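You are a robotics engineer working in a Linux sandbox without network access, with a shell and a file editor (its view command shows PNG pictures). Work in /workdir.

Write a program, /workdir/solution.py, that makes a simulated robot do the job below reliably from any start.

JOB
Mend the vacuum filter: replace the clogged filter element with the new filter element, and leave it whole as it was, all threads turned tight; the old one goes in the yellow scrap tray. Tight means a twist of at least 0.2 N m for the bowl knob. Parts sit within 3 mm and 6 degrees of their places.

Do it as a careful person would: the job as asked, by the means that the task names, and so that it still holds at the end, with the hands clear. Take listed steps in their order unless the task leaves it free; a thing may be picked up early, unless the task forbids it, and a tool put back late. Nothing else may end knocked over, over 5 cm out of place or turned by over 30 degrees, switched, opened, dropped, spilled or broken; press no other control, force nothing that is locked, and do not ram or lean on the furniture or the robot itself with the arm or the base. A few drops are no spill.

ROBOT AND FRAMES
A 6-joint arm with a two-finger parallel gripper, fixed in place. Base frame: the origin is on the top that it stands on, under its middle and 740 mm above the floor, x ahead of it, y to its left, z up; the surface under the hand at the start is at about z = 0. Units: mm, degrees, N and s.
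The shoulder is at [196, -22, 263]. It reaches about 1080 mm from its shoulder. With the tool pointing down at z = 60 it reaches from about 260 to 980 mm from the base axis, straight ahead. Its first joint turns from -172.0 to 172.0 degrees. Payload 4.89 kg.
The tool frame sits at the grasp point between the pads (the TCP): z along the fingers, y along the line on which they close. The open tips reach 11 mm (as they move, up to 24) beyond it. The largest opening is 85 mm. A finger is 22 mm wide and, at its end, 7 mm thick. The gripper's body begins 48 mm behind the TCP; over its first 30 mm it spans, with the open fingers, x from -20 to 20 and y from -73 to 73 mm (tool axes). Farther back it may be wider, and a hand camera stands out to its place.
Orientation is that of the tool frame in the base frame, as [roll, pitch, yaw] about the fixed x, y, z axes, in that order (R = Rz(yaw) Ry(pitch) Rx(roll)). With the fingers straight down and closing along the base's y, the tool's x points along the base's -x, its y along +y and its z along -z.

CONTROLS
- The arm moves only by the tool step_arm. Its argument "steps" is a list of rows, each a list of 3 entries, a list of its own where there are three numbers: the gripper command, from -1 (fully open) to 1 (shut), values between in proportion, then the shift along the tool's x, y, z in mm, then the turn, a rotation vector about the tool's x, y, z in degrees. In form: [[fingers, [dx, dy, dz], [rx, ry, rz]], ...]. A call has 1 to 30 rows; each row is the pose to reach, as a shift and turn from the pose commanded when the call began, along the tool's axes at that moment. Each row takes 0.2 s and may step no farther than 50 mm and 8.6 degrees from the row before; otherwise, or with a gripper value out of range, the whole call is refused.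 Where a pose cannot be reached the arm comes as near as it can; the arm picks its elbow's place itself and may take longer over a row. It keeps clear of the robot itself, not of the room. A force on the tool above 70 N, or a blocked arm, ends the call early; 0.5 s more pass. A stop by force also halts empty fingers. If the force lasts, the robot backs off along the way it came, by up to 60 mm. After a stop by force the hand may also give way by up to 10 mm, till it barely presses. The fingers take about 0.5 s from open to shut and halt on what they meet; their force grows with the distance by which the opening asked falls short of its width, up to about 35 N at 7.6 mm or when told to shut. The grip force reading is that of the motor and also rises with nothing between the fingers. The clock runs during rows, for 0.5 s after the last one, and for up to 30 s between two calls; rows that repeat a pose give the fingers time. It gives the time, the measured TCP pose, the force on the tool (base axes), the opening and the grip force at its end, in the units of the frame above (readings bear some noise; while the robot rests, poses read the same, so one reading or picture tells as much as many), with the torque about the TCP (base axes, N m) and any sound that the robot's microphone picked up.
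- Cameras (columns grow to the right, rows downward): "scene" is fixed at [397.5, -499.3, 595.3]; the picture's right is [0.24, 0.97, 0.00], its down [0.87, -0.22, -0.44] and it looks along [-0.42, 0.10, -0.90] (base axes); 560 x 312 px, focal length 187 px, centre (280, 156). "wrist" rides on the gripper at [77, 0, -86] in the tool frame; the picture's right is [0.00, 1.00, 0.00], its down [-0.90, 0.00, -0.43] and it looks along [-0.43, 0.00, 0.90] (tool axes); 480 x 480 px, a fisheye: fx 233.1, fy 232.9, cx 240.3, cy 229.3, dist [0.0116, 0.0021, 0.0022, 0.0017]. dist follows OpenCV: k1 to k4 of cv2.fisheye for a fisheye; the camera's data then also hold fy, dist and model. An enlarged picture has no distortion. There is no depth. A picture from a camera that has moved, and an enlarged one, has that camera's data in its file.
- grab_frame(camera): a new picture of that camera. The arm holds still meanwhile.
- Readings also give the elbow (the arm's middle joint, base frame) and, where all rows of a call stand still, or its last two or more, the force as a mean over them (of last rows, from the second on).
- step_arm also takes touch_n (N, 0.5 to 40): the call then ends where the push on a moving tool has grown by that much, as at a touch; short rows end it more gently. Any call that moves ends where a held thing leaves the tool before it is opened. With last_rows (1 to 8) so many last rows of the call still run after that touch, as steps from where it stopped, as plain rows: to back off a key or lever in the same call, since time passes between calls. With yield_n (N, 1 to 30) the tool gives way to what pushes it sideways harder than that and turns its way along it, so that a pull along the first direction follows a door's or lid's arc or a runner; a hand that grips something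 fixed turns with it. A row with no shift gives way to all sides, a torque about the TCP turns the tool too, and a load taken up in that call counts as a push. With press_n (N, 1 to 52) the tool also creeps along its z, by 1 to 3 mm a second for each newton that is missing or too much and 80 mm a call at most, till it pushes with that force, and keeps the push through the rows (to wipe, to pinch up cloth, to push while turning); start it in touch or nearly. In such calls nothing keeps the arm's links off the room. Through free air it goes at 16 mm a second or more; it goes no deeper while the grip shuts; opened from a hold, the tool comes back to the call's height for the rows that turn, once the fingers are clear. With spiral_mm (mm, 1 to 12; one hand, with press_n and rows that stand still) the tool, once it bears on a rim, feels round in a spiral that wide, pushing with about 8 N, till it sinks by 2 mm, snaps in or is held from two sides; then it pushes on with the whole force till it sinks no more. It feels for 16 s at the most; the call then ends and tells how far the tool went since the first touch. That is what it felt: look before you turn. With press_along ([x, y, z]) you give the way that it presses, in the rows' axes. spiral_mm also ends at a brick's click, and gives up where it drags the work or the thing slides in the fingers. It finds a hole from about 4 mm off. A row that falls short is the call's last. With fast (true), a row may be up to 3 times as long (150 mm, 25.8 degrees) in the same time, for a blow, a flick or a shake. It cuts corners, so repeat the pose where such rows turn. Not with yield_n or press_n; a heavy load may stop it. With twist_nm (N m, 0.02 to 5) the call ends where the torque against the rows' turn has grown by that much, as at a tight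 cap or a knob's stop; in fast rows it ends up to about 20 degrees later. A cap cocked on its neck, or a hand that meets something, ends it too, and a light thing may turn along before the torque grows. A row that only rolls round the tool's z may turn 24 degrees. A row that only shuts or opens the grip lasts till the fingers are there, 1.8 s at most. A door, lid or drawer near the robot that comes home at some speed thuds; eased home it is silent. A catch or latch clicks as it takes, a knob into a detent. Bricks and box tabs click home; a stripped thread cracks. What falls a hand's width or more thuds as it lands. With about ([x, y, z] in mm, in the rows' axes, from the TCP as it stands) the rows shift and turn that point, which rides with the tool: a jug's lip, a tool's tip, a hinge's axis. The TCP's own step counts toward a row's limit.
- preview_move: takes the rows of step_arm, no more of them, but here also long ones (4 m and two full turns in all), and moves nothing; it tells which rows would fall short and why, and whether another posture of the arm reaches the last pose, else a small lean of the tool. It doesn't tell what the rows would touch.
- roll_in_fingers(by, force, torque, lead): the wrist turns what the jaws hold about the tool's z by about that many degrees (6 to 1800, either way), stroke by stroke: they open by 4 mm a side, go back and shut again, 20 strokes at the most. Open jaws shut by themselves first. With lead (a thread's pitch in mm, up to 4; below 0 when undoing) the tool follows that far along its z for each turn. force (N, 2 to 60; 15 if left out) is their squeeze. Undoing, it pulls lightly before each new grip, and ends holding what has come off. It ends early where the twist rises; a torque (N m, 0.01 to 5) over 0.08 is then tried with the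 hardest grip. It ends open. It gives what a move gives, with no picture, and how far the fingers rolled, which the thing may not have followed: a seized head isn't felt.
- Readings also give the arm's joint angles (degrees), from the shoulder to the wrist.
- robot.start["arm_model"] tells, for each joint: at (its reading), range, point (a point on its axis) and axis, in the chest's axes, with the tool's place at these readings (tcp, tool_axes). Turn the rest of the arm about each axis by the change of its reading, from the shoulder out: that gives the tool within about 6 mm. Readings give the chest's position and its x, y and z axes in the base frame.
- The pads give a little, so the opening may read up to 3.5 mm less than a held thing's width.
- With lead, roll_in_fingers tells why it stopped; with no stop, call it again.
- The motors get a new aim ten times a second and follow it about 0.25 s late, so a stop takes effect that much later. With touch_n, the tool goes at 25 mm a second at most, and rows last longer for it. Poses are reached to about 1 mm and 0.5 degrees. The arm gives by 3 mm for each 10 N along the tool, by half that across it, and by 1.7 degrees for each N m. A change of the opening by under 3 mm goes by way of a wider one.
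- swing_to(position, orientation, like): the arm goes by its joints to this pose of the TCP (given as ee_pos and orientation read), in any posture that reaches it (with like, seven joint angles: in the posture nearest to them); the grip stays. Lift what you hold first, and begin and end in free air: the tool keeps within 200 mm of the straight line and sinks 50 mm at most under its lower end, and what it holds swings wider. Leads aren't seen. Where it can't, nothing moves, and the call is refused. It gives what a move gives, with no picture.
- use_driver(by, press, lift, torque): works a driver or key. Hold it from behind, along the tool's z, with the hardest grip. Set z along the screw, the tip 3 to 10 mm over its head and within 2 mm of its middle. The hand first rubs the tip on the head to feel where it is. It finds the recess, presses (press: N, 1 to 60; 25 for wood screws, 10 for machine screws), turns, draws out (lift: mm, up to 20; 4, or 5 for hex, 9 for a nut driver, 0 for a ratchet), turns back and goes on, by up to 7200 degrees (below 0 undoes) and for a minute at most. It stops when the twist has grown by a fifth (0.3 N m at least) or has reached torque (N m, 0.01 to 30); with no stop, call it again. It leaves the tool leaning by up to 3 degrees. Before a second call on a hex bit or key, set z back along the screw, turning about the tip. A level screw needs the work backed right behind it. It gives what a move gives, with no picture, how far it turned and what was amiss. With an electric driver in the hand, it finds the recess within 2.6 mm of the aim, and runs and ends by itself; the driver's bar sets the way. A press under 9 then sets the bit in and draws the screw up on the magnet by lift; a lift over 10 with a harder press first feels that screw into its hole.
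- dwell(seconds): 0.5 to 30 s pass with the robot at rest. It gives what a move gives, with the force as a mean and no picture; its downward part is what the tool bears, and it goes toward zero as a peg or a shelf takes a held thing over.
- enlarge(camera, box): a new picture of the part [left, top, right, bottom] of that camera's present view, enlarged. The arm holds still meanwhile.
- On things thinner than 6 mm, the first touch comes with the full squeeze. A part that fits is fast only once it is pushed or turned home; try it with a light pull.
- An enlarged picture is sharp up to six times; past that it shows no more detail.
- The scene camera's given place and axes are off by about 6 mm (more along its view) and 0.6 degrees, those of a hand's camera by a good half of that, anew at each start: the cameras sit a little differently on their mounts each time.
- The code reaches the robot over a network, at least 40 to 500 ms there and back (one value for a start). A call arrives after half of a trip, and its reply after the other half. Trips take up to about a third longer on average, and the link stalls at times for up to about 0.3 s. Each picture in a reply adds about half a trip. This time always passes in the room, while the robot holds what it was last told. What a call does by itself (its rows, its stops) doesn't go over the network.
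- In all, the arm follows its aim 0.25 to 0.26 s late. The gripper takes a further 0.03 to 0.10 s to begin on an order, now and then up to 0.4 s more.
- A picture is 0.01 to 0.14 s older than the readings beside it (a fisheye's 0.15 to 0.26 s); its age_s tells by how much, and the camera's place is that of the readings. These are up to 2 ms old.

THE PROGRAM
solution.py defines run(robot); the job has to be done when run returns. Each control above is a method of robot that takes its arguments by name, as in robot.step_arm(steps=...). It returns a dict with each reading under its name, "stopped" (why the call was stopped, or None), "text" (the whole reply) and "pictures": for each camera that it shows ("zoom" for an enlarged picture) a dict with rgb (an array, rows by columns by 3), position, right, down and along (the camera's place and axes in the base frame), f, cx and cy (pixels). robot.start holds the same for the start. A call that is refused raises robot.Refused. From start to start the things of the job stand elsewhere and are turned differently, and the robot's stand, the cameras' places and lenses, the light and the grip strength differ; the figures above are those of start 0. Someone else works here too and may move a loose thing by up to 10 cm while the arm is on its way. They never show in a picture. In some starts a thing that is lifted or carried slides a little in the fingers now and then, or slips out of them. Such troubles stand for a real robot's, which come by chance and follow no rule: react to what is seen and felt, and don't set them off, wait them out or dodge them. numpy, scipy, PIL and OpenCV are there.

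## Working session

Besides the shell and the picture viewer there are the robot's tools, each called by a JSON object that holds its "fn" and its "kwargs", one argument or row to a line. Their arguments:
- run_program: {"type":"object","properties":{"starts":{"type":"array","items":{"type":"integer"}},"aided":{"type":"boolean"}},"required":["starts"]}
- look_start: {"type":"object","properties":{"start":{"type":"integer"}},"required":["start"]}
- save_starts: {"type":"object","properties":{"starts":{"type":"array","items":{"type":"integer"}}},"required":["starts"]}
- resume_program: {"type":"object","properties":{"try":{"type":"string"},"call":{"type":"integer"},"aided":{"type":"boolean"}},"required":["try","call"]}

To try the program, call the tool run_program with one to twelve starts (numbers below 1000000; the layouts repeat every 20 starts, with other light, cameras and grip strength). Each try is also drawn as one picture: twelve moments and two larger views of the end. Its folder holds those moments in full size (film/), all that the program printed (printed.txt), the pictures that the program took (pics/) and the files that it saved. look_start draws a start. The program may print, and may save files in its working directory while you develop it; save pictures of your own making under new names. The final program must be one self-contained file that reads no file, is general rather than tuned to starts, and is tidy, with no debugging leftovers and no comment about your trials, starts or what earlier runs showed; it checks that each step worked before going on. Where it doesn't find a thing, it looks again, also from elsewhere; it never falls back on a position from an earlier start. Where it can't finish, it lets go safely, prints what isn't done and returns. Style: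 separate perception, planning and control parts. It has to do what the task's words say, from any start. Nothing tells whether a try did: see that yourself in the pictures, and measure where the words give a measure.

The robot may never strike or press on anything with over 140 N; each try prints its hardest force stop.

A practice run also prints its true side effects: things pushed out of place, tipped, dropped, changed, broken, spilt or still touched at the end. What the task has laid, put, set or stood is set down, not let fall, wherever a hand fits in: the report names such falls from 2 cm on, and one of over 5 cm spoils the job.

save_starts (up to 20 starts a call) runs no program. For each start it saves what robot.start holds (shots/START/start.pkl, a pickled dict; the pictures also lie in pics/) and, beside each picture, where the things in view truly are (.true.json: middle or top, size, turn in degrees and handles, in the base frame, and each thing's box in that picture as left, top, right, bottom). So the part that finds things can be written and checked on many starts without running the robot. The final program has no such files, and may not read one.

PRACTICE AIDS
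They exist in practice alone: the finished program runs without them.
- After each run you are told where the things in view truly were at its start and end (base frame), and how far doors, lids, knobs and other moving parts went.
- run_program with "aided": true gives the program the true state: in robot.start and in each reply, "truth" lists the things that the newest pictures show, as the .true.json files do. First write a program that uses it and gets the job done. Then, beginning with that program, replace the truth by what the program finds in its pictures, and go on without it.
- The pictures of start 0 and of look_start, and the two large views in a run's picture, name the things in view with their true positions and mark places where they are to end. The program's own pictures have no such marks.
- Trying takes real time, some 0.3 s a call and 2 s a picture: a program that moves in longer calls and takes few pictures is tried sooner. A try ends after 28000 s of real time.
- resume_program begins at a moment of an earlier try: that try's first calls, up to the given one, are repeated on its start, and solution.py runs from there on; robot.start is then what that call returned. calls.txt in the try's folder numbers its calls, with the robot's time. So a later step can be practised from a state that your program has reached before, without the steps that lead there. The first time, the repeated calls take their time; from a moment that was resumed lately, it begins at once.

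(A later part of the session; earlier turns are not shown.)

```bash
cd /workdir && md5sum solution.py bak/final_024.py && wc -l src/*.py && cat my/build.sh && cat src/i_job.py
```

```text
78a23c7451d0b40adbfe936bd325e1b9  solution.py
78a23c7451d0b40adbfe936bd325e1b9  bak/final_024.py
   18 src/a_head.py
   58 src/b_geom.py
  163 src/c_parts.py
  336 src/d_see.py
  104 src/e_find.py
  429 src/f_plan.py
  182 src/g_arm.py
  222 src/h_look.py
  314 src/i_job.py
 1826 total
#!/bin/bash
cd /workdir; cat src/*.py > solution.py; for f in "$@"; do cat my/$f.py >> solution.py; done; python3 -m pyflakes solution.py 2>/dev/null | head; python3 -c "import solution"


# ======================================================================================
# Control: handling the parts
# ======================================================================================

class Handler:
    """Picks parts up, sets them down, and moves them along the rod."""

    TIGHTENING_TORQUE = 0.4

    def __init__(self, arm, scout, planner, bench):
        self.arm, self.scout, self.planner, self.bench = arm, scout, planner, bench
        self.part = None
        self.grasp = None

    @property
    def foot(self):
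        """Height of the foot of the part that is held upright."""
        return self.arm.position[2] - self.grasp.held.centre[2] - self.part.height / 2.0

    def over_rod(self, foot):
        """The hand that has the held part on the rod's axis with its foot at a height."""
        centre = standing(self.part, self.bench.head.xy, foot).centre
        return self.grasp.hand_for(centre, self.arm.kin.upright(centre, 0.0).yaw)

    def first_reachable(self, options):
        """The best of the grasps or placings that the arm can get to."""
        failed = []
        for option in options:
            if len(failed) < 25 and all(np.linalg.norm(option.hand.wrist - wrist) > 12.0 for wrist in failed):
                if self.arm.can_reach(option.hand):
                    return option
                failed.append(option.hand.wrist)
        raise Trouble("there is no room for the hand")

    def choose_grasp(self, part, pose, righting=True):
        return self.first_reachable(self.planner.grasps(part, pose, righting))

    def choose_spot(self, part, grasp):
        spots = self.bench.free_spots(part, grasp.hand.position, self.arm.kin)
        return self.first_reachable(self.planner.placings(part, grasp, spots))

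    def choose_place_in_tray(self, part, grasp):
        return self.first_reachable(self.planner.placings(part, grasp, [(0.0, self.bench.tray.xy)], TRAY_FLOOR))

    def close_on(self, part, centre, grasp):
        """From the standoff, go down round the part and grip it."""
        hand = grasp.hand_for(centre, grasp.hand.yaw, grasp.hand.lean)
        self.arm.move(hand.raised(grasp.standoff(part, hand) - 12.0))
        self.part, self.grasp = part, grasp
        if self.arm.feel(hand, 5.0) and np.linalg.norm(self.arm.position - hand.position) > 3.0:
            raise Trouble(f"the fingers met something on the way to the {part.name}")
        self.arm.grip(grasp.width)
        held = self.arm.axes.T @ (centre - self.arm.position) * [1.0, 0.0, 1.0]
        self.grasp = replace(grasp, held=Pose(held, grasp.held.axis))

    def pick(self, part, grasp):
        """Grip a loose part that has just been located."""
        self.arm.set_gap(grasp.opening)
        self.arm.travel(grasp.hand.raised(grasp.standoff(part, grasp.hand)))
        centre = self.scout.recheck(part, self.bench.loose[part]).centre
        try:
            self.close_on(part, centre, grasp)
        except Trouble:
            self.planner.missed.append(grasp.hand)
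            raise
        del self.bench.loose[part]

    def take_from_rod(self, part, grasp):
        """Grip a part that has just been seen on the rod, unscrew it if need be, and draw it off."""
        self.arm.set_gap(grasp.opening)
        self.arm.travel(grasp.hand.raised(grasp.standoff(part, grasp.hand)), transit_height(grasp.hand) - 3.0)
        self.close_on(part, grasp.hand.position + grasp.hand.axes @ grasp.held.centre, grasp)
        if part is KNOB and self.foot < KNOB.perch - 3.0:
            self.unscrew()
        self.bench.stack.discard(part)
        self.lift_off_rod()

    def unscrew(self):
        highest = self.over_rod(ROD_TOP + 8.0).position[2]
        for turn_number in range(8):
            self.arm.roll(-1800.0, **({} if turn_number else {"torque": 1.0}))
            if self.arm.said("come off"):
                self.arm.grip(self.grasp.width)
                return
            if self.arm.position[2] > highest:
                break
        raise Trouble("the knob did not come off")

    def lift_off_rod(self):
        self.arm.move(self.arm.hand.backed(8.0), step=4.0)
        self.arm.move(self.arm.hand.backed(CLEAR_HEIGHT - self.foot + 0.6 * abs(self.arm.hand.lean)))

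    def sink_beside_rod(self, placing):
        """Bring a part that has come off the rod down as soon as it can; returns its carrying height."""
        way = placing.hand.position[:2] - self.bench.head.xy
        beside = replace(self.arm.hand, position=at(self.bench.head.xy + 92.0 * heading(bearing(way)), 0.0))
        height = self.planner.carrying_height(self.part, self.grasp, beside, placing.hand)
        self.arm.travel(beside.at_height(height), self.arm.hand.position[2], step=30.0)
        return height

    def set_down(self, placing, height):
        """Carry the held part to its place with the TCP at a height, and lower it till it bears."""
        hand = self.grasp.hand_for(placing.pose.centre, placing.hand.yaw, placing.hand.lean)
        self.arm.travel(hand.raised(42.0), height, step=30.0)
        if not self.arm.feel(hand.raised(-45.0), 3.0, step=3.0):
            raise Trouble(f"the {self.part.name} found nothing to rest on")
        tilt = self.part.rest_near(placing.pose.tilt)
        floor = placing.pose.centre[2] - self.part.depth_below_centre(placing.pose.tilt)
        self.bench.loose[self.part] = Pose(at(placing.pose.centre, floor + self.part.depth_below_centre(tilt)),
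                                           tilted(tilt, bearing(placing.pose.axis)))
        self.release()

    def release(self):
        standoff = self.grasp.standoff(self.part, self.arm.hand)
        self.arm.open(self.grasp.release_gap)
        self.part = None
        self.arm.move(self.arm.hand.raised(standoff), step=12.0)

    def thread_on(self):
        """Carry the held part over the rod and slide it down to its seat."""
        above = self.over_rod(CLEAR_HEIGHT)
        self.arm.travel(above, above.position[2], step=30.0)
        self.arm.move(self.over_rod(CLEAR_HEIGHT - 5.0))
        self.seat()

    def seat(self):
        """Lower the held part along the rod, feeling round for the hole wherever it catches."""
        part = self.part
        seat, slack = (THREAD_START, 3.0) if part is KNOB else (part.seat, 12.0)
        for spiral in (4.0, 4.0, 7.0, None):
            if not self.arm.feel(self.arm.hand.raised(seat - 8.0 - self.foot), 4.0, step=4.0):
                raise Trouble(f"the {part.name} did not meet its seat")
            if self.foot < seat + slack:
                break
            if spiral is None:
                raise Trouble(f"the {part.name} does not go down the rod")
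            self.arm.stand(3, press_n=10.0, spiral_mm=spiral)
            self.arm.adopt_measured_pose()
            if self.foot < seat + slack:
                break
        if part is not KNOB:
            self.arm.feel(self.arm.hand.raised(-4.0), 6.0, step=1.0)
        self.bench.stack.add(part)

    def tighten(self):
        lowest = self.over_rod(KNOB.seat - 14.0).position[2]
        for _ in range(6):
            self.arm.roll(1800.0, torque=self.TIGHTENING_TORQUE)
            if self.arm.said("rose to the torque"):
                return
            if self.arm.position[2] < lowest:
                break
        raise Trouble("the knob did not get tight")


# ======================================================================================
# Control: the job
# ======================================================================================

class Job:
    """The steps of the repair. Each one starts from what it finds, so that it can be repeated."""

    TRIES = 6

    def __init__(self, robot):
        self.bench, self.arm = Bench(), Arm(robot)
        self.planner = Planner(self.arm.kin, self.bench)
        self.scout = Scout(robot, self.arm, self.planner, self.bench)
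        self.handler = Handler(self.arm, self.scout, self.planner, self.bench)
        self.last_held_at = None
        self.retrying = False

    def steps(self):
        yield "find the filter, the scrap tray and the new element", self.survey
        for part in (KNOB, RING, BOWL, BAFFLE):
            yield f"take off the {part.name}", partial(self.take_off, part)
        yield "set the clogged element in the scrap tray", self.scrap
        for part in (NEW_ELEMENT, BAFFLE, BOWL, RING):
            yield f"fit the {part.name}", partial(self.fit, part)
        yield "fit and tighten the knob", partial(self.fit, KNOB)

    def run(self):
        steps = list(self.steps())
        for index, (_, step) in enumerate(steps):
            trouble = self.persist(step)
            if trouble:
                print(f"Stopped because {trouble}. Not done: " + "; ".join(name for name, _ in steps[index:]) + ".")
                break
        else:
            print("The filter has its new element, the knob is tight, and the old element is in the scrap tray.")
        self.persist(self.withdraw)

    def persist(self, step):
        """Try a step till it works. Returns the last trouble if it never does."""
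        for attempt in range(self.TRIES):
            self.retrying = attempt > 0
            try:
                step()
                return None
            except Exception as error:
                trouble = error
                with suppress(Exception):
                    self.free_hand()
        return trouble

    def free_hand(self):
        """After trouble: set down what is still held, open the fingers and rise."""
        handler, arm = self.handler, self.arm
        if arm.held_width:
            with suppress(Exception):
                self.put_aside()
        if handler.part is not None:
            self.last_held_at, handler.part = arm.position, None
            arm.open(handler.grasp.release_gap)
        arm.rise()

    def put_aside(self):
        handler = self.handler
        if distance(self.arm.position, self.bench.head.xy) < 25.0:
            handler.lift_off_rod()
        part, grasp = handler.part, replace(handler.grasp, hand=self.arm.hand)
        self.bench.stack.discard(part)
        placing = handler.choose_spot(part, grasp)
        handler.set_down(placing, self.planner.carrying_height(part, grasp, grasp.hand, placing.hand))

    def withdraw(self):
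        self.arm.set_gap(MAX_GAP)
        self.arm.move(self.arm.hand.at_height(max(self.arm.position[2], 280.0)))

    def survey(self):
        self.arm.unfold()
        self.scout.find_filter(self.scout.first_glance())
        self.scout.calibrate()
        self.scout.take_overview()
        if not self.scout.update_tray(self.bench.overview):
            self.scout.find_tray(self.bench.head.xy)
        self.scout.locate(NEW_ELEMENT, self.bench.head.xy)

    def still_on_rod(self, part):
        """The part's pose on the rod, unless it is elsewhere. After trouble the rod is always measured anew."""
        pose = self.scout.on_rod(part) if self.retrying or part not in self.bench.loose else None
        if pose is None or part in self.bench.loose:
            self.bench.stack.discard(part)
            return None
        return pose

    def locate(self, part):
        return self.scout.locate(part, self.bench.head.xy if self.last_held_at is None else self.last_held_at)

    def shift(self, part, grasp, placing):
        height = self.planner.carrying_height(part, grasp, grasp.hand, placing.hand)
        self.handler.pick(part, grasp)
        self.handler.set_down(placing, height)

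    def stand_up(self, part):
        """Get a loose part to stand where it can be taken from straight above; returns that grasp."""
        for _ in range(6):
            grasp = self.handler.choose_grasp(part, self.locate(part))
            if grasp.direct:
                return grasp
            self.scout.take_overview()
            self.shift(part, grasp, self.handler.choose_spot(part, grasp))
        raise Trouble(f"the {part.name} could not be stood up")

    def take_off(self, part):
        self.scout.take_overview()
        pose = self.still_on_rod(part)
        if pose:
            grasp = self.planner.rod_grasp(part, pose)
            placing = self.handler.choose_spot(part, grasp)
            self.handler.take_from_rod(part, grasp)
            self.handler.set_down(placing, self.arm.hand.position[2])
        self.stand_up(part)

    def scrap(self):
        part, handler = OLD_ELEMENT, self.handler
        self.scout.find_tray(self.bench.tray.xy)
        pose = self.still_on_rod(part)
        if pose:
            grasp = self.planner.rod_grasp(part, pose)
            placing = handler.choose_place_in_tray(part, grasp)
            handler.take_from_rod(part, grasp)
            handler.set_down(placing, handler.sink_beside_rod(placing))
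        elif not self.is_in_tray(part):
            grasp = handler.choose_grasp(part, self.bench.loose[part], righting=False)
            self.shift(part, grasp, handler.choose_place_in_tray(part, grasp))
        self.scout.find_tray(self.bench.tray.xy)
        if not self.is_in_tray(part):
            raise Trouble("the clogged element is not in the tray")

    def is_in_tray(self, part):
        centre = self.locate(part).centre
        return self.bench.tray.covers(centre, TRAY_SIZE - 2.0 * part.radius) and centre[2] < TRAY_TOP + 5.0

    def fit(self, part):
        handler = self.handler
        pose = self.still_on_rod(part)
        if pose:
            handler.take_from_rod(part, self.planner.rod_grasp(part, pose))
        else:
            handler.pick(part, self.stand_up(part))
        handler.thread_on()
        if part is KNOB:
            handler.tighten()
        handler.release()
        pose = self.scout.on_rod(part)
        if pose is None or abs(pose.centre[2] - part.height / 2.0 - part.seat) > (2.5 if part is KNOB else 8.0):
            raise Trouble(f"the {part.name} is not on its seat")


def run(robot):
    Job(robot).run()
```

```bash
cd /workdir && ls; ls -d */ | head -50; cat src/g_arm.py; cat my/dev.py
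```

```text
bak
my
pics
runs
shots
solution.py
src
start0
bak/
my/
pics/
runs/
shots/
src/
start0/


# ======================================================================================
# Control: the arm
# ======================================================================================

class Trouble(Exception):
    """A step did not work out."""


class Arm:
    """Moves in base coordinates, on top of the robot's tool-relative rows."""

    MAX_ROWS = 30

    def __init__(self, robot):
        self.robot = robot
        self.kin = Kinematics(robot.start)
        self.state = robot.start
        self.aim, self.aim_axes = self.position, self.axes
        self.fingers = -1.0
        self.held_width = 0.0

    @property
    def position(self):
        return np.array(self.state["ee_pos"], float)

    @property
    def axes(self):
        return Rotation.from_euler("xyz", self.state["orientation"], degrees=True).as_matrix()

    @property
    def hand(self):
        return Hand(self.aim, *yaw_and_lean(self.aim_axes))

    @property
    def gap(self):
        return float(self.state["finger_gap"])

    @property
    def joints(self):
        return np.array(self.state["joint angles"], float)

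    def said(self, words):
        return words in self.state["text"]

    def call(self, name, **arguments):
        """Use a control; notices when a held part is gone."""
        self.state = getattr(self.robot, name)(**arguments)
        if self.held_width and (self.gap < self.held_width - 6.0 or self.said("left the tool")):
            self.held_width = 0.0
            self.adopt_measured_pose()
            raise Trouble("the part slipped out of the fingers")

    def adopt_measured_pose(self):
        self.aim, self.aim_axes = self.position, self.axes

    def rows(self, path):
        return [[self.fingers, (self.aim_axes.T @ (hand.position - self.aim)).tolist(),
                 rotvec_of(self.aim_axes.T @ hand.axes).tolist()] for hand in path]

    def follow(self, path, **options):
        """Run through the poses. True if the last one was reached without a stop."""
        for first in range(0, len(path), self.MAX_ROWS):
            chunk, origin = path[first:first + self.MAX_ROWS], self.aim
            self.call("step_arm", steps=self.rows(chunk), **options)
            self.aim, self.aim_axes = chunk[-1].position, chunk[-1].axes
            if self.state["stopped"] or self.said("stopped in row"):
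                self.resume_from(origin)
                return False
            if np.linalg.norm(self.position - self.aim) > 10.0:
                self.adopt_measured_pose()
                return False
            if np.linalg.norm(self.state["force"]) < 2.5:
                self.blend_in_reading()
        return True

    def resume_from(self, origin):
        """Work out where a stop has left the commanded pose."""
        line = self.aim - origin
        self.aim = origin + line * ((self.position - origin) @ line) / max(line @ line, 1e-9)
        if not self.said("on the row's line") or np.linalg.norm(self.aim - self.position) > 4.0:
            self.adopt_measured_pose()

    def blend_in_reading(self):
        """The commanded pose is not reported; keep its estimate tied to the readings."""
        self.aim = self.aim + 0.35 * (self.position - self.aim)
        self.aim_axes = self.aim_axes @ turn(0.35 * rotvec_of(self.aim_axes.T @ self.axes))

    @staticmethod
    def line(start, end, step):
        """A straight path between two poses of about the same orientation."""
        count = int(max(1, np.ceil(np.linalg.norm(end.position - start.position) / step)))
        return [replace(end, position=point) for point in np.linspace(start.position, end.position, count + 1)[1:]]

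    def route(self, goal, height, step):
        """Up to a safe height, round to above the goal, and down to it."""
        start = self.hand
        lifted, above = (hand.at_height(max(hand.position[2], height)) for hand in (start, goal))
        path = self.kin.arc(lifted, above, step)
        if start.position[2] < height - 1.0:
            path = self.line(start, lifted, step) + [lifted] + path
        if goal.position[2] < height:
            path += [above] + self.line(above, goal, step)
        return path

    def travel(self, goal, height=None, step=38.0):
        if not self.follow(self.route(goal, height or transit_height(self.hand, goal), step)):
            raise Trouble("the arm was stopped on its way")

    def move(self, goal, step=20.0):
        if not self.follow(self.line(self.hand, goal, step)):
            raise Trouble("the arm was stopped on its way")

    def feel(self, goal, force, step=5.0):
        """Move straight and slowly towards the goal. True if something was touched on the way."""
        return not self.follow(self.line(self.hand, goal, step), touch_n=force)

    def rise(self):
        """Go straight up as far as the arm can, then set the hand upright where it is free to move."""
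        start = self.hand
        height = max(start.position[2], transit_height(start))
        self.follow(self.line(start, start.at_height(height), 15.0))
        upright = self.kin.upright(self.kin.in_easy_reach(self.aim), height, self.kin.roll(self.aim, start.yaw))
        self.follow(self.kin.arc(self.hand, upright, 20.0))

    def can_reach(self, goal):
        """Ask the robot whether it could come down to a pose."""
        path = self.route(goal, transit_height(self.hand, goal), 30.0)
        picks = np.unique(np.linspace(0, len(path) - 1, self.MAX_ROWS).round().astype(int))
        try:
            return "fall short" not in self.robot.preview_move(steps=self.rows([path[i] for i in picks]))["text"]
        except self.robot.Refused:
            return False

    def set_gap(self, gap):
        """Choose the opening that the next rows will ask for."""
        self.fingers = float(np.clip(1.0 - 2.0 * gap / MAX_GAP, -1.0, 1.0))

    def stand(self, rows=1, **options):
        self.call("step_arm", steps=[[self.fingers, [0.0, 0.0, 0.0], [0.0, 0.0, 0.0]]] * rows, **options)

    def open(self, gap):
        self.held_width = 0.0
        self.set_gap(gap)
        self.stand()

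    def grip(self, width):
        """Shut the fingers on something of the given width."""
        self.set_gap(0.0)
        self.stand()
        if not -4.5 < self.gap - width < 3.0:
            raise Trouble("the fingers did not close on the part")
        self.held_width = width

    def roll(self, by, **options):
        """Turn the knob on its thread with the fingers."""
        self.held_width = 0.0
        self.call("roll_in_fingers", by=by, lead=THREAD_PITCH if by > 0 else -THREAD_PITCH, force=25.0, **options)
        self.adopt_measured_pose()
        self.set_gap(self.gap)

    def unfold(self):
        """From a backward-folded posture, swing clear of the mast and over the top."""
        if self.joints[1] > -60.0:
            return
        swivel, shoulder, _, elbow = self.joints[:4]
        clear = min(swivel, 20.0)
        route = [((swivel + clear) / 2.0, shoulder + 4.0, elbow), (clear, -80.0, 82.0),
                 (clear, -48.0, 82.0), (clear - 10.0, -20.0, 100.0), (clear - 45.0, -12.0, 105.0)]
        for swivel, shoulder, elbow in route:
            joints = [swivel, shoulder, 0.0, elbow, shoulder + elbow, 90.0, max(swivel, 0.0)]
            position, axes = self.kin.forward(joints)
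            angles = Rotation.from_matrix(axes).as_euler("xyz", degrees=True)
            try:
                self.call("swing_to", position=position.tolist(), orientation=angles.tolist(),
                          like=[float(joint) for joint in joints])
            except self.robot.Refused:
                continue
        self.adopt_measured_pose()
        if self.joints[1] < -60.0:
            raise Trouble("the arm could not be unfolded")


import pickle as _pk, traceback as _tb, time as _time
np.set_printoptions(precision=1,suppress=True,linewidth=200)
DEV=dict(drops={})
_NAME={'knob':'bowl knob','sealing ring':'sealing ring','bowl':'filter bowl','baffle plate':'baffle plate','clogged element':'clogged filter element','new element':'new filter element','rod':'filter head'}
def log(*a):
    with open('log.txt','a') as f: print(*a,file=f)
class Spy:
    """development only: logs calls, keeps labelled pictures"""
    def __init__(s, robot):
        s._r=robot; s.start=robot.start; s.Refused=robot.Refused; s.n=0; s.T={}; s.last=robot.start; s.stack=['start']; s.job=None
        s._truth(robot.start)
    def _truth(s,o):
        if o.get('truth') is not None:
            s.now={t['name']:t for t in o['truth']}; s.T.update(s.now)
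        elif 'now' not in s.__dict__: s.now={}
    def __getattr__(s,name):
        def f(**k):
            drop=_sabotage(s,k) if name=='step_arm' else None
            if drop:
                s._r.step_arm(steps=drop); s.n+=1; k=dict(steps=[[1.,[0,0,0],[0,0,0]]])
            try: o=getattr(s._r,name)(**k)
            except s.Refused as e: log('  REFUSED',name,e); raise
            s.n+=1; s._truth(o)
            if name=='preview_move': log(f"  #{s.n} preview",'SHORT '+o['text'][:150].replace('\n',' ') if 'fall short' in o['text'] else 'ok')
            elif 'ee_pos' in o:
                s.last=o
                skip=('time','ee_pos','orientation','force','ft_torque','finger_gap','grip_force','joint','chest','elbow','mean force')
                ex=' | '.join(l for l in o['text'].split('\n') if not l.startswith(skip))
                ex=ex.replace("the force on the tool changed by as much as was asked; the commanded pose now lies on the row's line, as far along as the tool got",'TOUCH')
                kk={a:b for a,b in k.items() if a not in('steps','position','orientation','like')}
                log(f"  #{s.n} {o['time']} {name if name!='step_arm' else len(k['steps'])} {kk or ''} p{o['ee_pos']} o{o['orientation']} F{o.get('mean force',o['force'])} Tz{o['ft_torque'][2]} gap{o['finger_gap']} j7 {o['joint angles'][6]} {ex}")
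            for c,p in o.get('pictures',{}).items():
                cam=s.job.scout.camera
                _pk.dump(dict(pic=p,cam=c,truth=dict(s.T),now=list(s.now),tag=s.stack[-1],pos=s.last['ee_pos'],ori=s.last['orientation'],gap=s.last['finger_gap'],place=cam.place,mat=cam.mat),open(f'd{s.n:03d}_{s.stack[-1]}.pkl','wb'))
            return o
        return f
def _sabotage(s,k):
    arm,h=s.job.arm,s.job.handler
    if not DEV.get('p') or not arm.held_width or 'touch_n' in k or 'press_n' in k or len(k['steps'])<4: return None
    if 'rng' not in s.__dict__: s.rng=np.random.default_rng(int(s.start['pictures']['scene']['rgb'].sum())+DEV['salt']); s.done=set()
    phase=next((x.split('_')[0] for x in s.stack if x.startswith(('take_off','scrap','fit'))),'')
    key=(h.part.name,phase)
    if not phase: return None
    if key in s.done: return None
    lifting=np.abs(np.array(k['steps'][-1][1][:2])).max()<5
    if lifting and ('rows' in DEV or s.rng.random()>0.25): return None
    s.done.add(key)
    if phase=='fit' and 'rows' in DEV: return None
    if s.rng.random()>DEV['p'].get(h.part.name.split()[0],DEV['p'].get('*',0)): return None
    i=int(s.rng.integers(0,len(k['steps']))) if 'rows' not in DEV or phase=='fit' else int(s.rng.choice(DEV['rows'])); f=float(np.clip(1-2*(arm.gap+12)/85,-1,1))
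    rows=[list(r) for r in k['steps'][:i+2]]
    for r in rows[i:]: r[0]=f
    rows=(rows+[rows[-1]]*2)[:30]
    log('SABOTAGE',key,'row',i,'of',len(k['steps']),arm.aim+arm.aim_axes@rows[i][1])
    return rows
def _err(spy,part,pose):
    t=spy.T.get(_NAME[part.name])
    if not t or 'centre' not in t: return ''
    return f"err{pose.centre-np.array(t['centre'])} true tilt {t['tilt']}"+('' if t['name'] in spy.now else ' STALE')
def _show(x):
    if isinstance(x,Part): return x.name
    if isinstance(x,Pose): return f"P{x.centre} t{x.tilt:.0f} s{x.score:.2f}"
    if isinstance(x,Hand): return f"H{x.position} y{x.yaw:.0f} l{x.lean:.0f}"
    if isinstance(x,Grasp): return f"G({_show(x.hand)} held{x.held.centre} w{x.width:.0f}/{x.opening:.0f} rl{x.release_lean:.0f} {'direct' if x.direct else 'shift'} m{x.merit:.0f})"
    if isinstance(x,Placing): return f"L({_show(x.hand)} t{x.pose.tilt:.0f} m{x.merit:.0f})"
    if isinstance(x,(list,View)): return '..'
    if isinstance(x,float): return f'{x:.1f}'
    return str(x)
_SPY=[None]
def _wrap(cls,name):
    fn=getattr(cls,name)
    def w(self,*a,**k):
        spy=_SPY[0]; part=next((x for x in a if isinstance(x,Part)),None) or getattr(self,'part',None)
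        spy.stack.append(name+('_'+part.name.split()[0] if part else '')); d=len(spy.stack)
        if cls is Job: log('>'*d,name,*map(_show,a))
        try: r=fn(self,*a,**k)
        except Exception as e:
            if not hasattr(e,'_seen'): e._seen=1; log('!!',spy.last['time'],name,repr(e), '' if isinstance(e,Trouble) else _tb.format_exc())
            raise
        finally: spy.stack.pop()
        if cls is not Job:
            x=''
            if isinstance(r,Pose) and part: x=_err(spy,part,r)
            if name in('on_rod','calibrate','find_filter') and 'filter head' in spy.T: x+=f" headerr{self.bench.head.xy-spy.T['filter head']['centre'][:2]}"
            if name=='seat': x=f'foot {self.foot:.1f}'
            if name=='close_on': x=f'held {self.grasp.held.centre} gap {self.arm.gap}'
            log('<'*d,name,*(_show(v) for v in a if isinstance(v,Part)),'->',_show(r),x)
        return r
    setattr(cls,name,w)
for _n in('find_filter','find_tray','calibrate','on_rod','inspect','search','recheck','take_overview'): _wrap(Scout,_n)
for _n in('thread_on','choose_grasp','choose_spot','close_on','set_down','seat','tighten','unscrew'): _wrap(Handler,_n)
for _n in('survey','take_off','scrap','fit','shift','put_aside'): _wrap(Job,_n)
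_sm=solve_mount
def solve_mount(*a):
    r=_sm(*a); log('   mount',*r); return r
_rec=recognise
def recognise(views,part,xy,floor,span,give=1.5):
    r=_rec(views,part,xy,floor,span,give); log('   rec',len(views),part.name,xy,floor,_show(r)); return r
def run(robot):
    spy=_SPY[0]=Spy(robot); job=spy.job=Job(spy); t0=_time.time()
    try: job.run()
    except Exception: log(_tb.format_exc()); print('CRASH',_tb.format_exc()[-300:])
    log('TRUTH',{k:(v['centre'],v.get('tilt')) for k,v in spy.T.items() if k in _NAME.values()})
    log('END',spy.last['time'],'real',round(_time.time()-t0))
```

```bash
cd /workdir && ls runs | tail -20; ls runs/024* | head -40; d=$(ls -d runs/024*101* runs/024*/*101* 2>/dev/null | head -1); echo $d; ls $d; cat $d/printed.txt; tail -15 $d/calls.txt
```

```text
020_start6
021_start12
021_start19
021_start22
021_start5
022_start12
023_start12
023_start14
023_start21
023_start5
024_start100
024_start101
024_start102
024_start103
024_start104
024_start105
024_start106
024_start107
024_start108
024_start109
runs/024_start100:
calls.txt
film
film.png
pics
printed.txt
solution.py

runs/024_start101:
calls.txt
film
film.png
pics
printed.txt
solution.py

runs/024_start102:
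calls.txt
film
film.png
pics
printed.txt
solution.py

runs/024_start103:
calls.txt
film
film.png
pics
printed.txt
solution.py

runs/024_start104:
calls.txt
film
film.png
pics
printed.txt
solution.py

runs/024_start101
calls.txt
film
film.png
pics
printed.txt
solution.py
The filter has its new element, the knob is tight, and the old element is in the scrap tray.
235 566.7 s step_arm
236 568.3 s step_arm
237 571.8 s step_arm
238 572.7 s step_arm
239 574.9 s step_arm
240 639.7 s roll_in_fingers
241 700.1 s roll_in_fingers
242 745.1 s roll_in_fingers
243 746.2 s step_arm
244 747.7 s step_arm
245 750.0 s step_arm
246 750.2 s enlarge
247 751.5 s step_arm
248 751.7 s enlarge
249 754.3 s step_arm
```

```bash
cd /workdir && cat > solution.py <<'EOF'
import numpy as np
def run(robot):
    s=robot.start
    print(s['text'])
    def show(o): print(o['time'],o['ee_pos'],o['orientation'],o['force'],o['ft_torque'],o['finger_gap'],o['stopped'], [ (t['name'],t.get('centre'),t.get('turn')) for t in (o.get('truth') or []) if 'knob' in t['name']])
    show(robot.step_arm(steps=[[1.,[0,0,0],[0,0,0]]]*2))
    for i in range(10):
        o=robot.step_arm(steps=[[1.,[0,0,0],[0,0,1.0]],[1.,[0,0,0],[0,0,2.0]]]+[[1.,[0,0,0],[0,0,2.0]]]*2)
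        show(o)
        if abs(o['ft_torque'][2])>0.6: break
    show(robot.step_arm(steps=[[-0.2,[0,0,0],[0,0,0]]]))
    show(robot.step_arm(steps=[[-0.2,[0,0,-30],[0,0,0]],[-0.2,[0,0,-60],[0,0,0]]]))
EOF
```

```text
(no output)
```

{"fn": "resume_program", "kwargs": {
  "try": "024_start101",
  "call": 242,
  "aided": true
}}

```text
start 101: the program ran to its end; ended at 621 s after 13 calls; force stops 1, the hardest at 70 N; side effects: vf bowl on the floor; picture: runs/025_start101/film.png
truly, at the start (base frame, mm): filter head middle [522.0, 104.0, 72.0], turned 16.0 degrees; new filter element middle [525.0, 240.0, 28.0], turned 160.0 degrees; baffle plate middle [522.0, 104.0, 104.0], turned 16.0 degrees; filter bowl middle [522.0, 104.0, 78.0], turned 16.0 degrees; sealing ring middle [522.0, 104.0, 122.0], turned 16.0 degrees; bowl knob middle [522.0, 104.0, 137.0], turned 16.0 degrees; clogged filter element middle [522.0, 104.0, 68.0], turned 16.0 degrees; yellow scrap tray top [756.0, 243.0, 4.0], turned -25.0 degrees; filter parts tray middle [236.0, 219.0, 10.0], turned -28.0 degrees
truly, at the end (base frame, mm): filter head middle [522.0, 103.0, 72.0], turned 16.0 degrees; new filter element middle [522.0, 103.0, 68.0], turned 140.0 degrees; baffle plate middle [522.0, 102.0, 104.0], turned 34.0 degrees; filter bowl middle [455.0, -1005.0, -702.0], turned 16.0 degrees; sealing ring middle [445.0, 205.0, 6.0], turned 20.0 degrees; bowl knob middle [673.0, 127.0, 9.0], turned -122.0 degrees; clogged filter element middle [761.0, 237.0, 32.0], turned 16.0 degrees; yellow scrap tray top [756.0, 243.0, 4.0], turned -25.0 degrees; scrap tray middle [756.0, 243.0, 18.0], turned -25.0 degrees; filter parts tray middle [236.0, 219.0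, 10.0], turned -28.0 degrees
time: 602.5
ee_pos: [604.1, 67.1, 151.3]
orientation: [-174.9, -0.8, 168.6]
force: [0.0, -0.7, -0.2]
mean force: [-0.02, -0.07, 0.22]
ft_torque: [-0.02, 0.0, 0.0]
finger_gap: 0.1
grip_force: 23.7
joint angles: [-4.9, 21.1, 0.0, 111.4, 131.1, 94.9, 6.6]
elbow: [211.7, -5.9, 660.2]
chest position: [-0.0, -0.1, 263.0]
chest axes: [[1.0, 0.0, 0.0], [0.0, 1.0, 0.0], [0.0, 0.0, 1.0]]
stops so far: 1, the hardest at 70 N
fingers rolled: 0.0
strokes: 0
stopped: the jaws are shut, and hold nothing
603.6 [604.1, 67.0, 151.3] [-174.9, -0.8, 168.6] [0.4, 0.9, -0.6] [0.0, 0.0, -0.05] 0.1 None [('bowl knob', [673.0, 127.0, 9.0], None)]
605.1 [604.3, 67.0, 151.0] [-175.2, -0.3, 166.7] [1.2, -0.5, -0.1] [0.02, -0.02, -0.01] 0.1 None [('bowl knob', [673.0, 127.0, 9.0], None)]
606.7 [603.5, 66.5, 151.0] [-175.2, -0.3, 164.8] [0.1, 0.4, 0.0] [-0.02, 0.0, -0.01] 0.1 None [('bowl knob', [673.0, 127.0, 9.0], None)]
608.2 [603.5, 66.5, 150.9] [-175.2, -0.3, 162.6] [-0.5, -0.1, -0.6] [-0.01, 0.0, 0.0] 0.1 None [('bowl knob', [673.0, 127.0, 9.0], None)]
609.7 [604.0, 66.8, 150.9] [-175.0, -0.1, 160.5] [0.6, -0.2, 0.2] [0.02, -0.07, 0.03] 0.1 None [('bowl knob', [673.0, 127.0, 9.0], None)]
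611.2 [603.7, 67.9, 151.9] [-175.0, 0.0, 158.7] [0.0, -0.4, -0.5] [0.02, 0.0, 0.04] 0.1 None [('bowl knob', [673.0, 127.0, 9.0], None)]
612.7 [604.8, 67.2, 150.8] [-175.4, 0.3, 156.7] [0.5, 0.6, 0.5] [-0.01, 0.02, 0.01] 0.1 None [('bowl knob', [673.0, 127.0, 9.0], None)]
614.2 [604.8, 67.2, 150.7] [-175.2, 0.5, 154.7] [0.3, -0.7, 0.0] [-0.01, -0.04, -0.01] 0.1 None [('bowl knob', [673.0, 127.0, 9.0], None)]
615.7 [604.1, 66.9, 151.0] [-175.1, 0.5, 152.8] [-0.1, -0.5, -0.8] [-0.01, -0.02, -0.01] 0.1 None [('bowl knob', [673.0, 127.0, 9.0], None)]
617.2 [603.1, 66.5, 151.0] [-175.1, 0.5, 150.8] [0.7, 0.0, -0.3] [-0.01, -0.03, 0.01] 0.1 None [('bowl knob', [673.0, 127.0, 9.0], None)]
618.8 [603.8, 67.5, 150.9] [-175.3, 1.1, 148.6] [-1.1, 0.2, -0.8] [0.02, 0.01, 0.02] 0.1 None [('bowl knob', [673.0, 127.0, 9.0], None)]
620.3 [603.8, 67.5, 150.9] [-175.3, 1.1, 148.6] [-0.4, -1.2, 0.2] [-0.03, 0.01, 0.01] 50.9 None [('bowl knob', [673.0, 127.0, 9.0], None)]
621.4 [605.8, 73.7, 212.5] [-175.3, 1.2, 148.6] [-0.8, -0.5, 0.0] [0.02, -0.01, 0.02] 50.9 None [('bowl knob', [673.0, 127.0, 9.0], None)]
```

View /workdir/runs/025_start101/film.png

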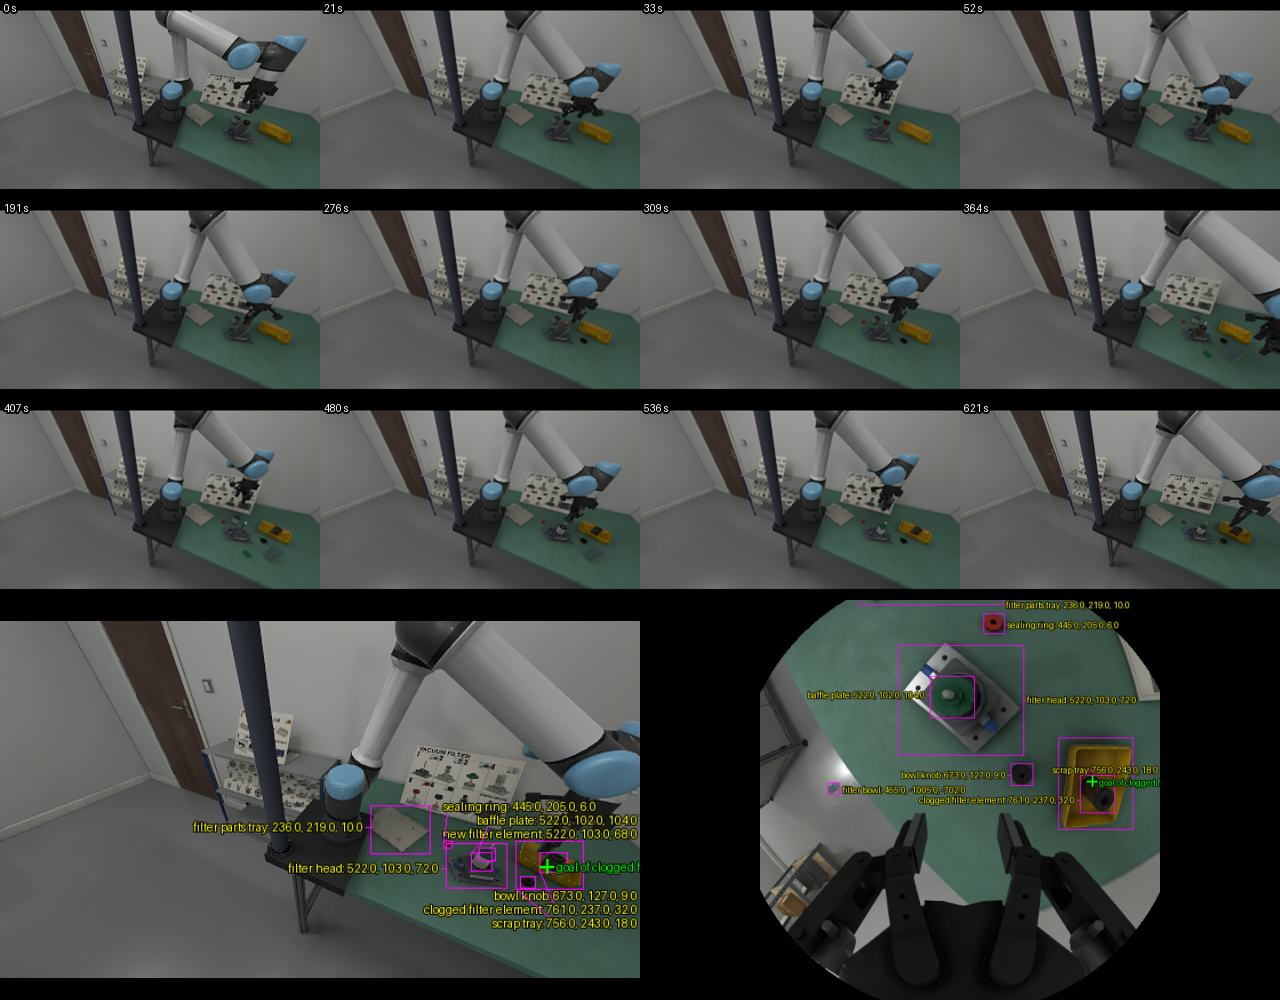

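```bash
cd /workdir && cp bak/final_024.py solution.py && ls runs/025_start101 runs/025_start101/pics | head -30; wc -l runs/025_start101/calls.txt; paste runs/024_start101/calls.txt runs/025_start101/calls.txt | awk '{print}' | sed -n '1,260p' | awk 'NR%4==0'
```

```text
runs/025_start101:
calls.txt
film
film.png
printed.txt
solution.py
255 runs/025_start101/calls.txt
4 5.4 s enlarge	4 5.3 s enlarge
8 12.0 s enlarge	8 11.8 s enlarge
12 21.1 s enlarge	12 20.8 s enlarge
16 29.1 s grab_frame	16 28.7 s grab_frame
20 35.6 s step_arm	20 35.1 s step_arm
24 43.5 s step_arm	24 42.8 s step_arm
28 46.8 s preview_move	28 46.1 s preview_move
32 52.0 s step_arm	32 51.7 s step_arm
36 236.3 s step_arm	36 249.3 s step_arm
40 246.9 s step_arm	40 259.9 s step_arm
44 252.9 s enlarge	44 265.8 s enlarge
48 260.8 s step_arm	48 273.7 s step_arm
52 264.8 s preview_move	52 277.6 s preview_move
56 269.7 s step_arm	56 282.5 s step_arm
60 278.9 s step_arm	60 291.8 s step_arm
64 284.0 s enlarge	64 296.7 s enlarge
68 289.7 s step_arm	68 302.4 s step_arm
72 293.8 s step_arm	72 306.4 s step_arm
76 299.0 s step_arm	76 311.6 s step_arm
80 306.2 s step_arm	80 318.5 s step_arm
84 316.0 s step_arm	84 328.3 s step_arm
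88 320.1 s enlarge	88 332.4 s enlarge
92 329.3 s step_arm	92 341.6 s step_arm
96 333.4 s step_arm	96 345.6 s step_arm
100 338.5 s step_arm	100 350.7 s step_arm
104 347.5 s step_arm	104 360.4 s step_arm
108 352.2 s enlarge	108 364.7 s enlarge
112 362.4 s step_arm	112 375.0 s step_arm
116 366.1 s step_arm	116 378.6 s step_arm
120 372.7 s step_arm	120 384.4 s step_arm
124 382.8 s step_arm	124 394.1 s step_arm
128 390.0 s step_arm	128 401.4 s step_arm
132 395.6 s step_arm	132 406.9 s step_arm
136 399.3 s preview_move	136 410.6 s preview_move
140 405.0 s step_arm	140 416.3 s step_arm
144 410.0 s enlarge	144 421.1 s enlarge
148 416.2 s grab_frame	148 427.4 s grab_frame
152 423.2 s step_arm	152 434.4 s step_arm
156 428.8 s enlarge	156 440.0 s enlarge
160 436.6 s step_arm	160 447.7 s step_arm
164 446.8 s step_arm	164 458.7 s step_arm
168 450.9 s enlarge	168 462.9 s enlarge
172 455.8 s enlarge	172 467.7 s enlarge
176 462.4 s step_arm	176 474.2 s step_arm
180 469.4 s step_arm	180 480.9 s step_arm
184 484.1 s step_arm	184 495.0 s step_arm
188 489.3 s step_arm	188 500.2 s step_arm
192 495.4 s preview_move	192 506.4 s preview_move
196 501.3 s step_arm	196 512.2 s step_arm
200 513.9 s step_arm	200 524.5 s step_arm
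204 519.6 s step_arm	204 530.7 s step_arm
208 525.1 s step_arm	208 536.1 s step_arm
212 528.6 s preview_move	212 539.6 s preview_move
216 534.6 s step_arm	216 545.9 s step_arm
220 541.6 s step_arm	220 554.6 s step_arm
224 550.5 s step_arm	224 571.5 s step_arm
228 554.5 s enlarge	228 575.5 s enlarge
232 563.4 s step_arm	232 584.7 s step_arm
236 568.3 s step_arm	236 589.3 s step_arm
240 639.7 s roll_in_fingers	240 598.3 s roll_in_fingers
244 747.7 s step_arm	244 605.1 s step_arm
248 751.7 s enlarge	248 611.2 s step_arm
	252 617.2 s step_armls: cannot access 'runs/025_start101/pics': No such file or directory
```

```bash
cd /workdir && ls runs/025_start101/film runs/024_start101/film; sed -n 186,212p runs/024_start101/calls.txt; sed -n 186,226p runs/025_start101/calls.txt; ls runs/024_start101/pics | tail -30
```

```text
runs/024_start101/film:
00_0s.png
01_21s.png
02_41s.png
03_52s.png
04_236s.png
05_279s.png
06_331s.png
07_390s.png
08_459s.png
09_514s.png
10_640s.png
11_754s.png

runs/025_start101/film:
00_0s.png
01_21s.png
02_33s.png
03_52s.png
04_191s.png
05_276s.png
06_309s.png
07_364s.png
08_407s.png
09_480s.png
10_536s.png
11_621s.png
186 486.8 s step_arm
187 487.0 s enlarge
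188 489.3 s step_arm
189 489.5 s enlarge
190 491.2 s step_arm
191 491.4 s enlarge
192 495.4 s preview_move
193 497.4 s step_arm
194 497.6 s enlarge
195 499.0 s step_arm
196 501.3 s step_arm
197 502.9 s step_arm
198 506.3 s step_arm
199 507.2 s step_arm
200 513.9 s step_arm
201 515.3 s step_arm
202 516.4 s step_arm
203 518.1 s step_arm
204 519.6 s step_arm
205 519.9 s enlarge
206 521.1 s step_arm
207 521.3 s enlarge
208 525.1 s step_arm
209 525.3 s enlarge
210 527.0 s step_arm
211 527.2 s enlarge
212 528.6 s preview_move
186 497.7 s step_arm
187 497.9 s enlarge
188 500.2 s step_arm
189 500.4 s enlarge
190 502.1 s step_arm
191 502.4 s enlarge
192 506.4 s preview_move
193 508.3 s step_arm
194 508.5 s enlarge
195 509.9 s step_arm
196 512.2 s step_arm
197 513.9 s step_arm
198 516.8 s step_arm
199 517.7 s step_arm
200 524.5 s step_arm
201 525.9 s step_arm
202 527.4 s step_arm
203 529.2 s step_arm
204 530.7 s step_arm
205 530.9 s enlarge
206 532.1 s step_arm
207 532.3 s enlarge
208 536.1 s step_arm
209 536.3 s enlarge
210 538.0 s step_arm
211 538.2 s enlarge
212 539.6 s preview_move
213 542.5 s step_arm
214 543.2 s enlarge
215 544.8 s step_arm
216 545.9 s step_arm
217 547.1 s step_arm
218 550.3 s step_arm
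219 551.2 s step_arm
220 554.6 s step_arm
221 567.3 s step_arm
222 568.8 s step_arm
223 570.2 s step_arm
224 571.5 s step_arm
225 572.8 s step_arm
226 573.0 s enlarge
211_zoom.json
211_zoom.png
213_zoom.json
213_zoom.png
215_zoom.json
215_zoom.png
218_zoom.json
218_zoom.png
230_zoom.json
230_zoom.png
232_zoom.json
232_zoom.png
234_zoom.json
234_zoom.png
236_zoom.json
236_zoom.png
239_zoom.json
239_zoom.png
252_zoom.json
252_zoom.png
254_zoom.json
254_zoom.png
256_zoom.json
256_zoom.png
259_zoom.json
259_zoom.png
276_zoom.json
276_zoom.png
278_zoom.json
278_zoom.png
```

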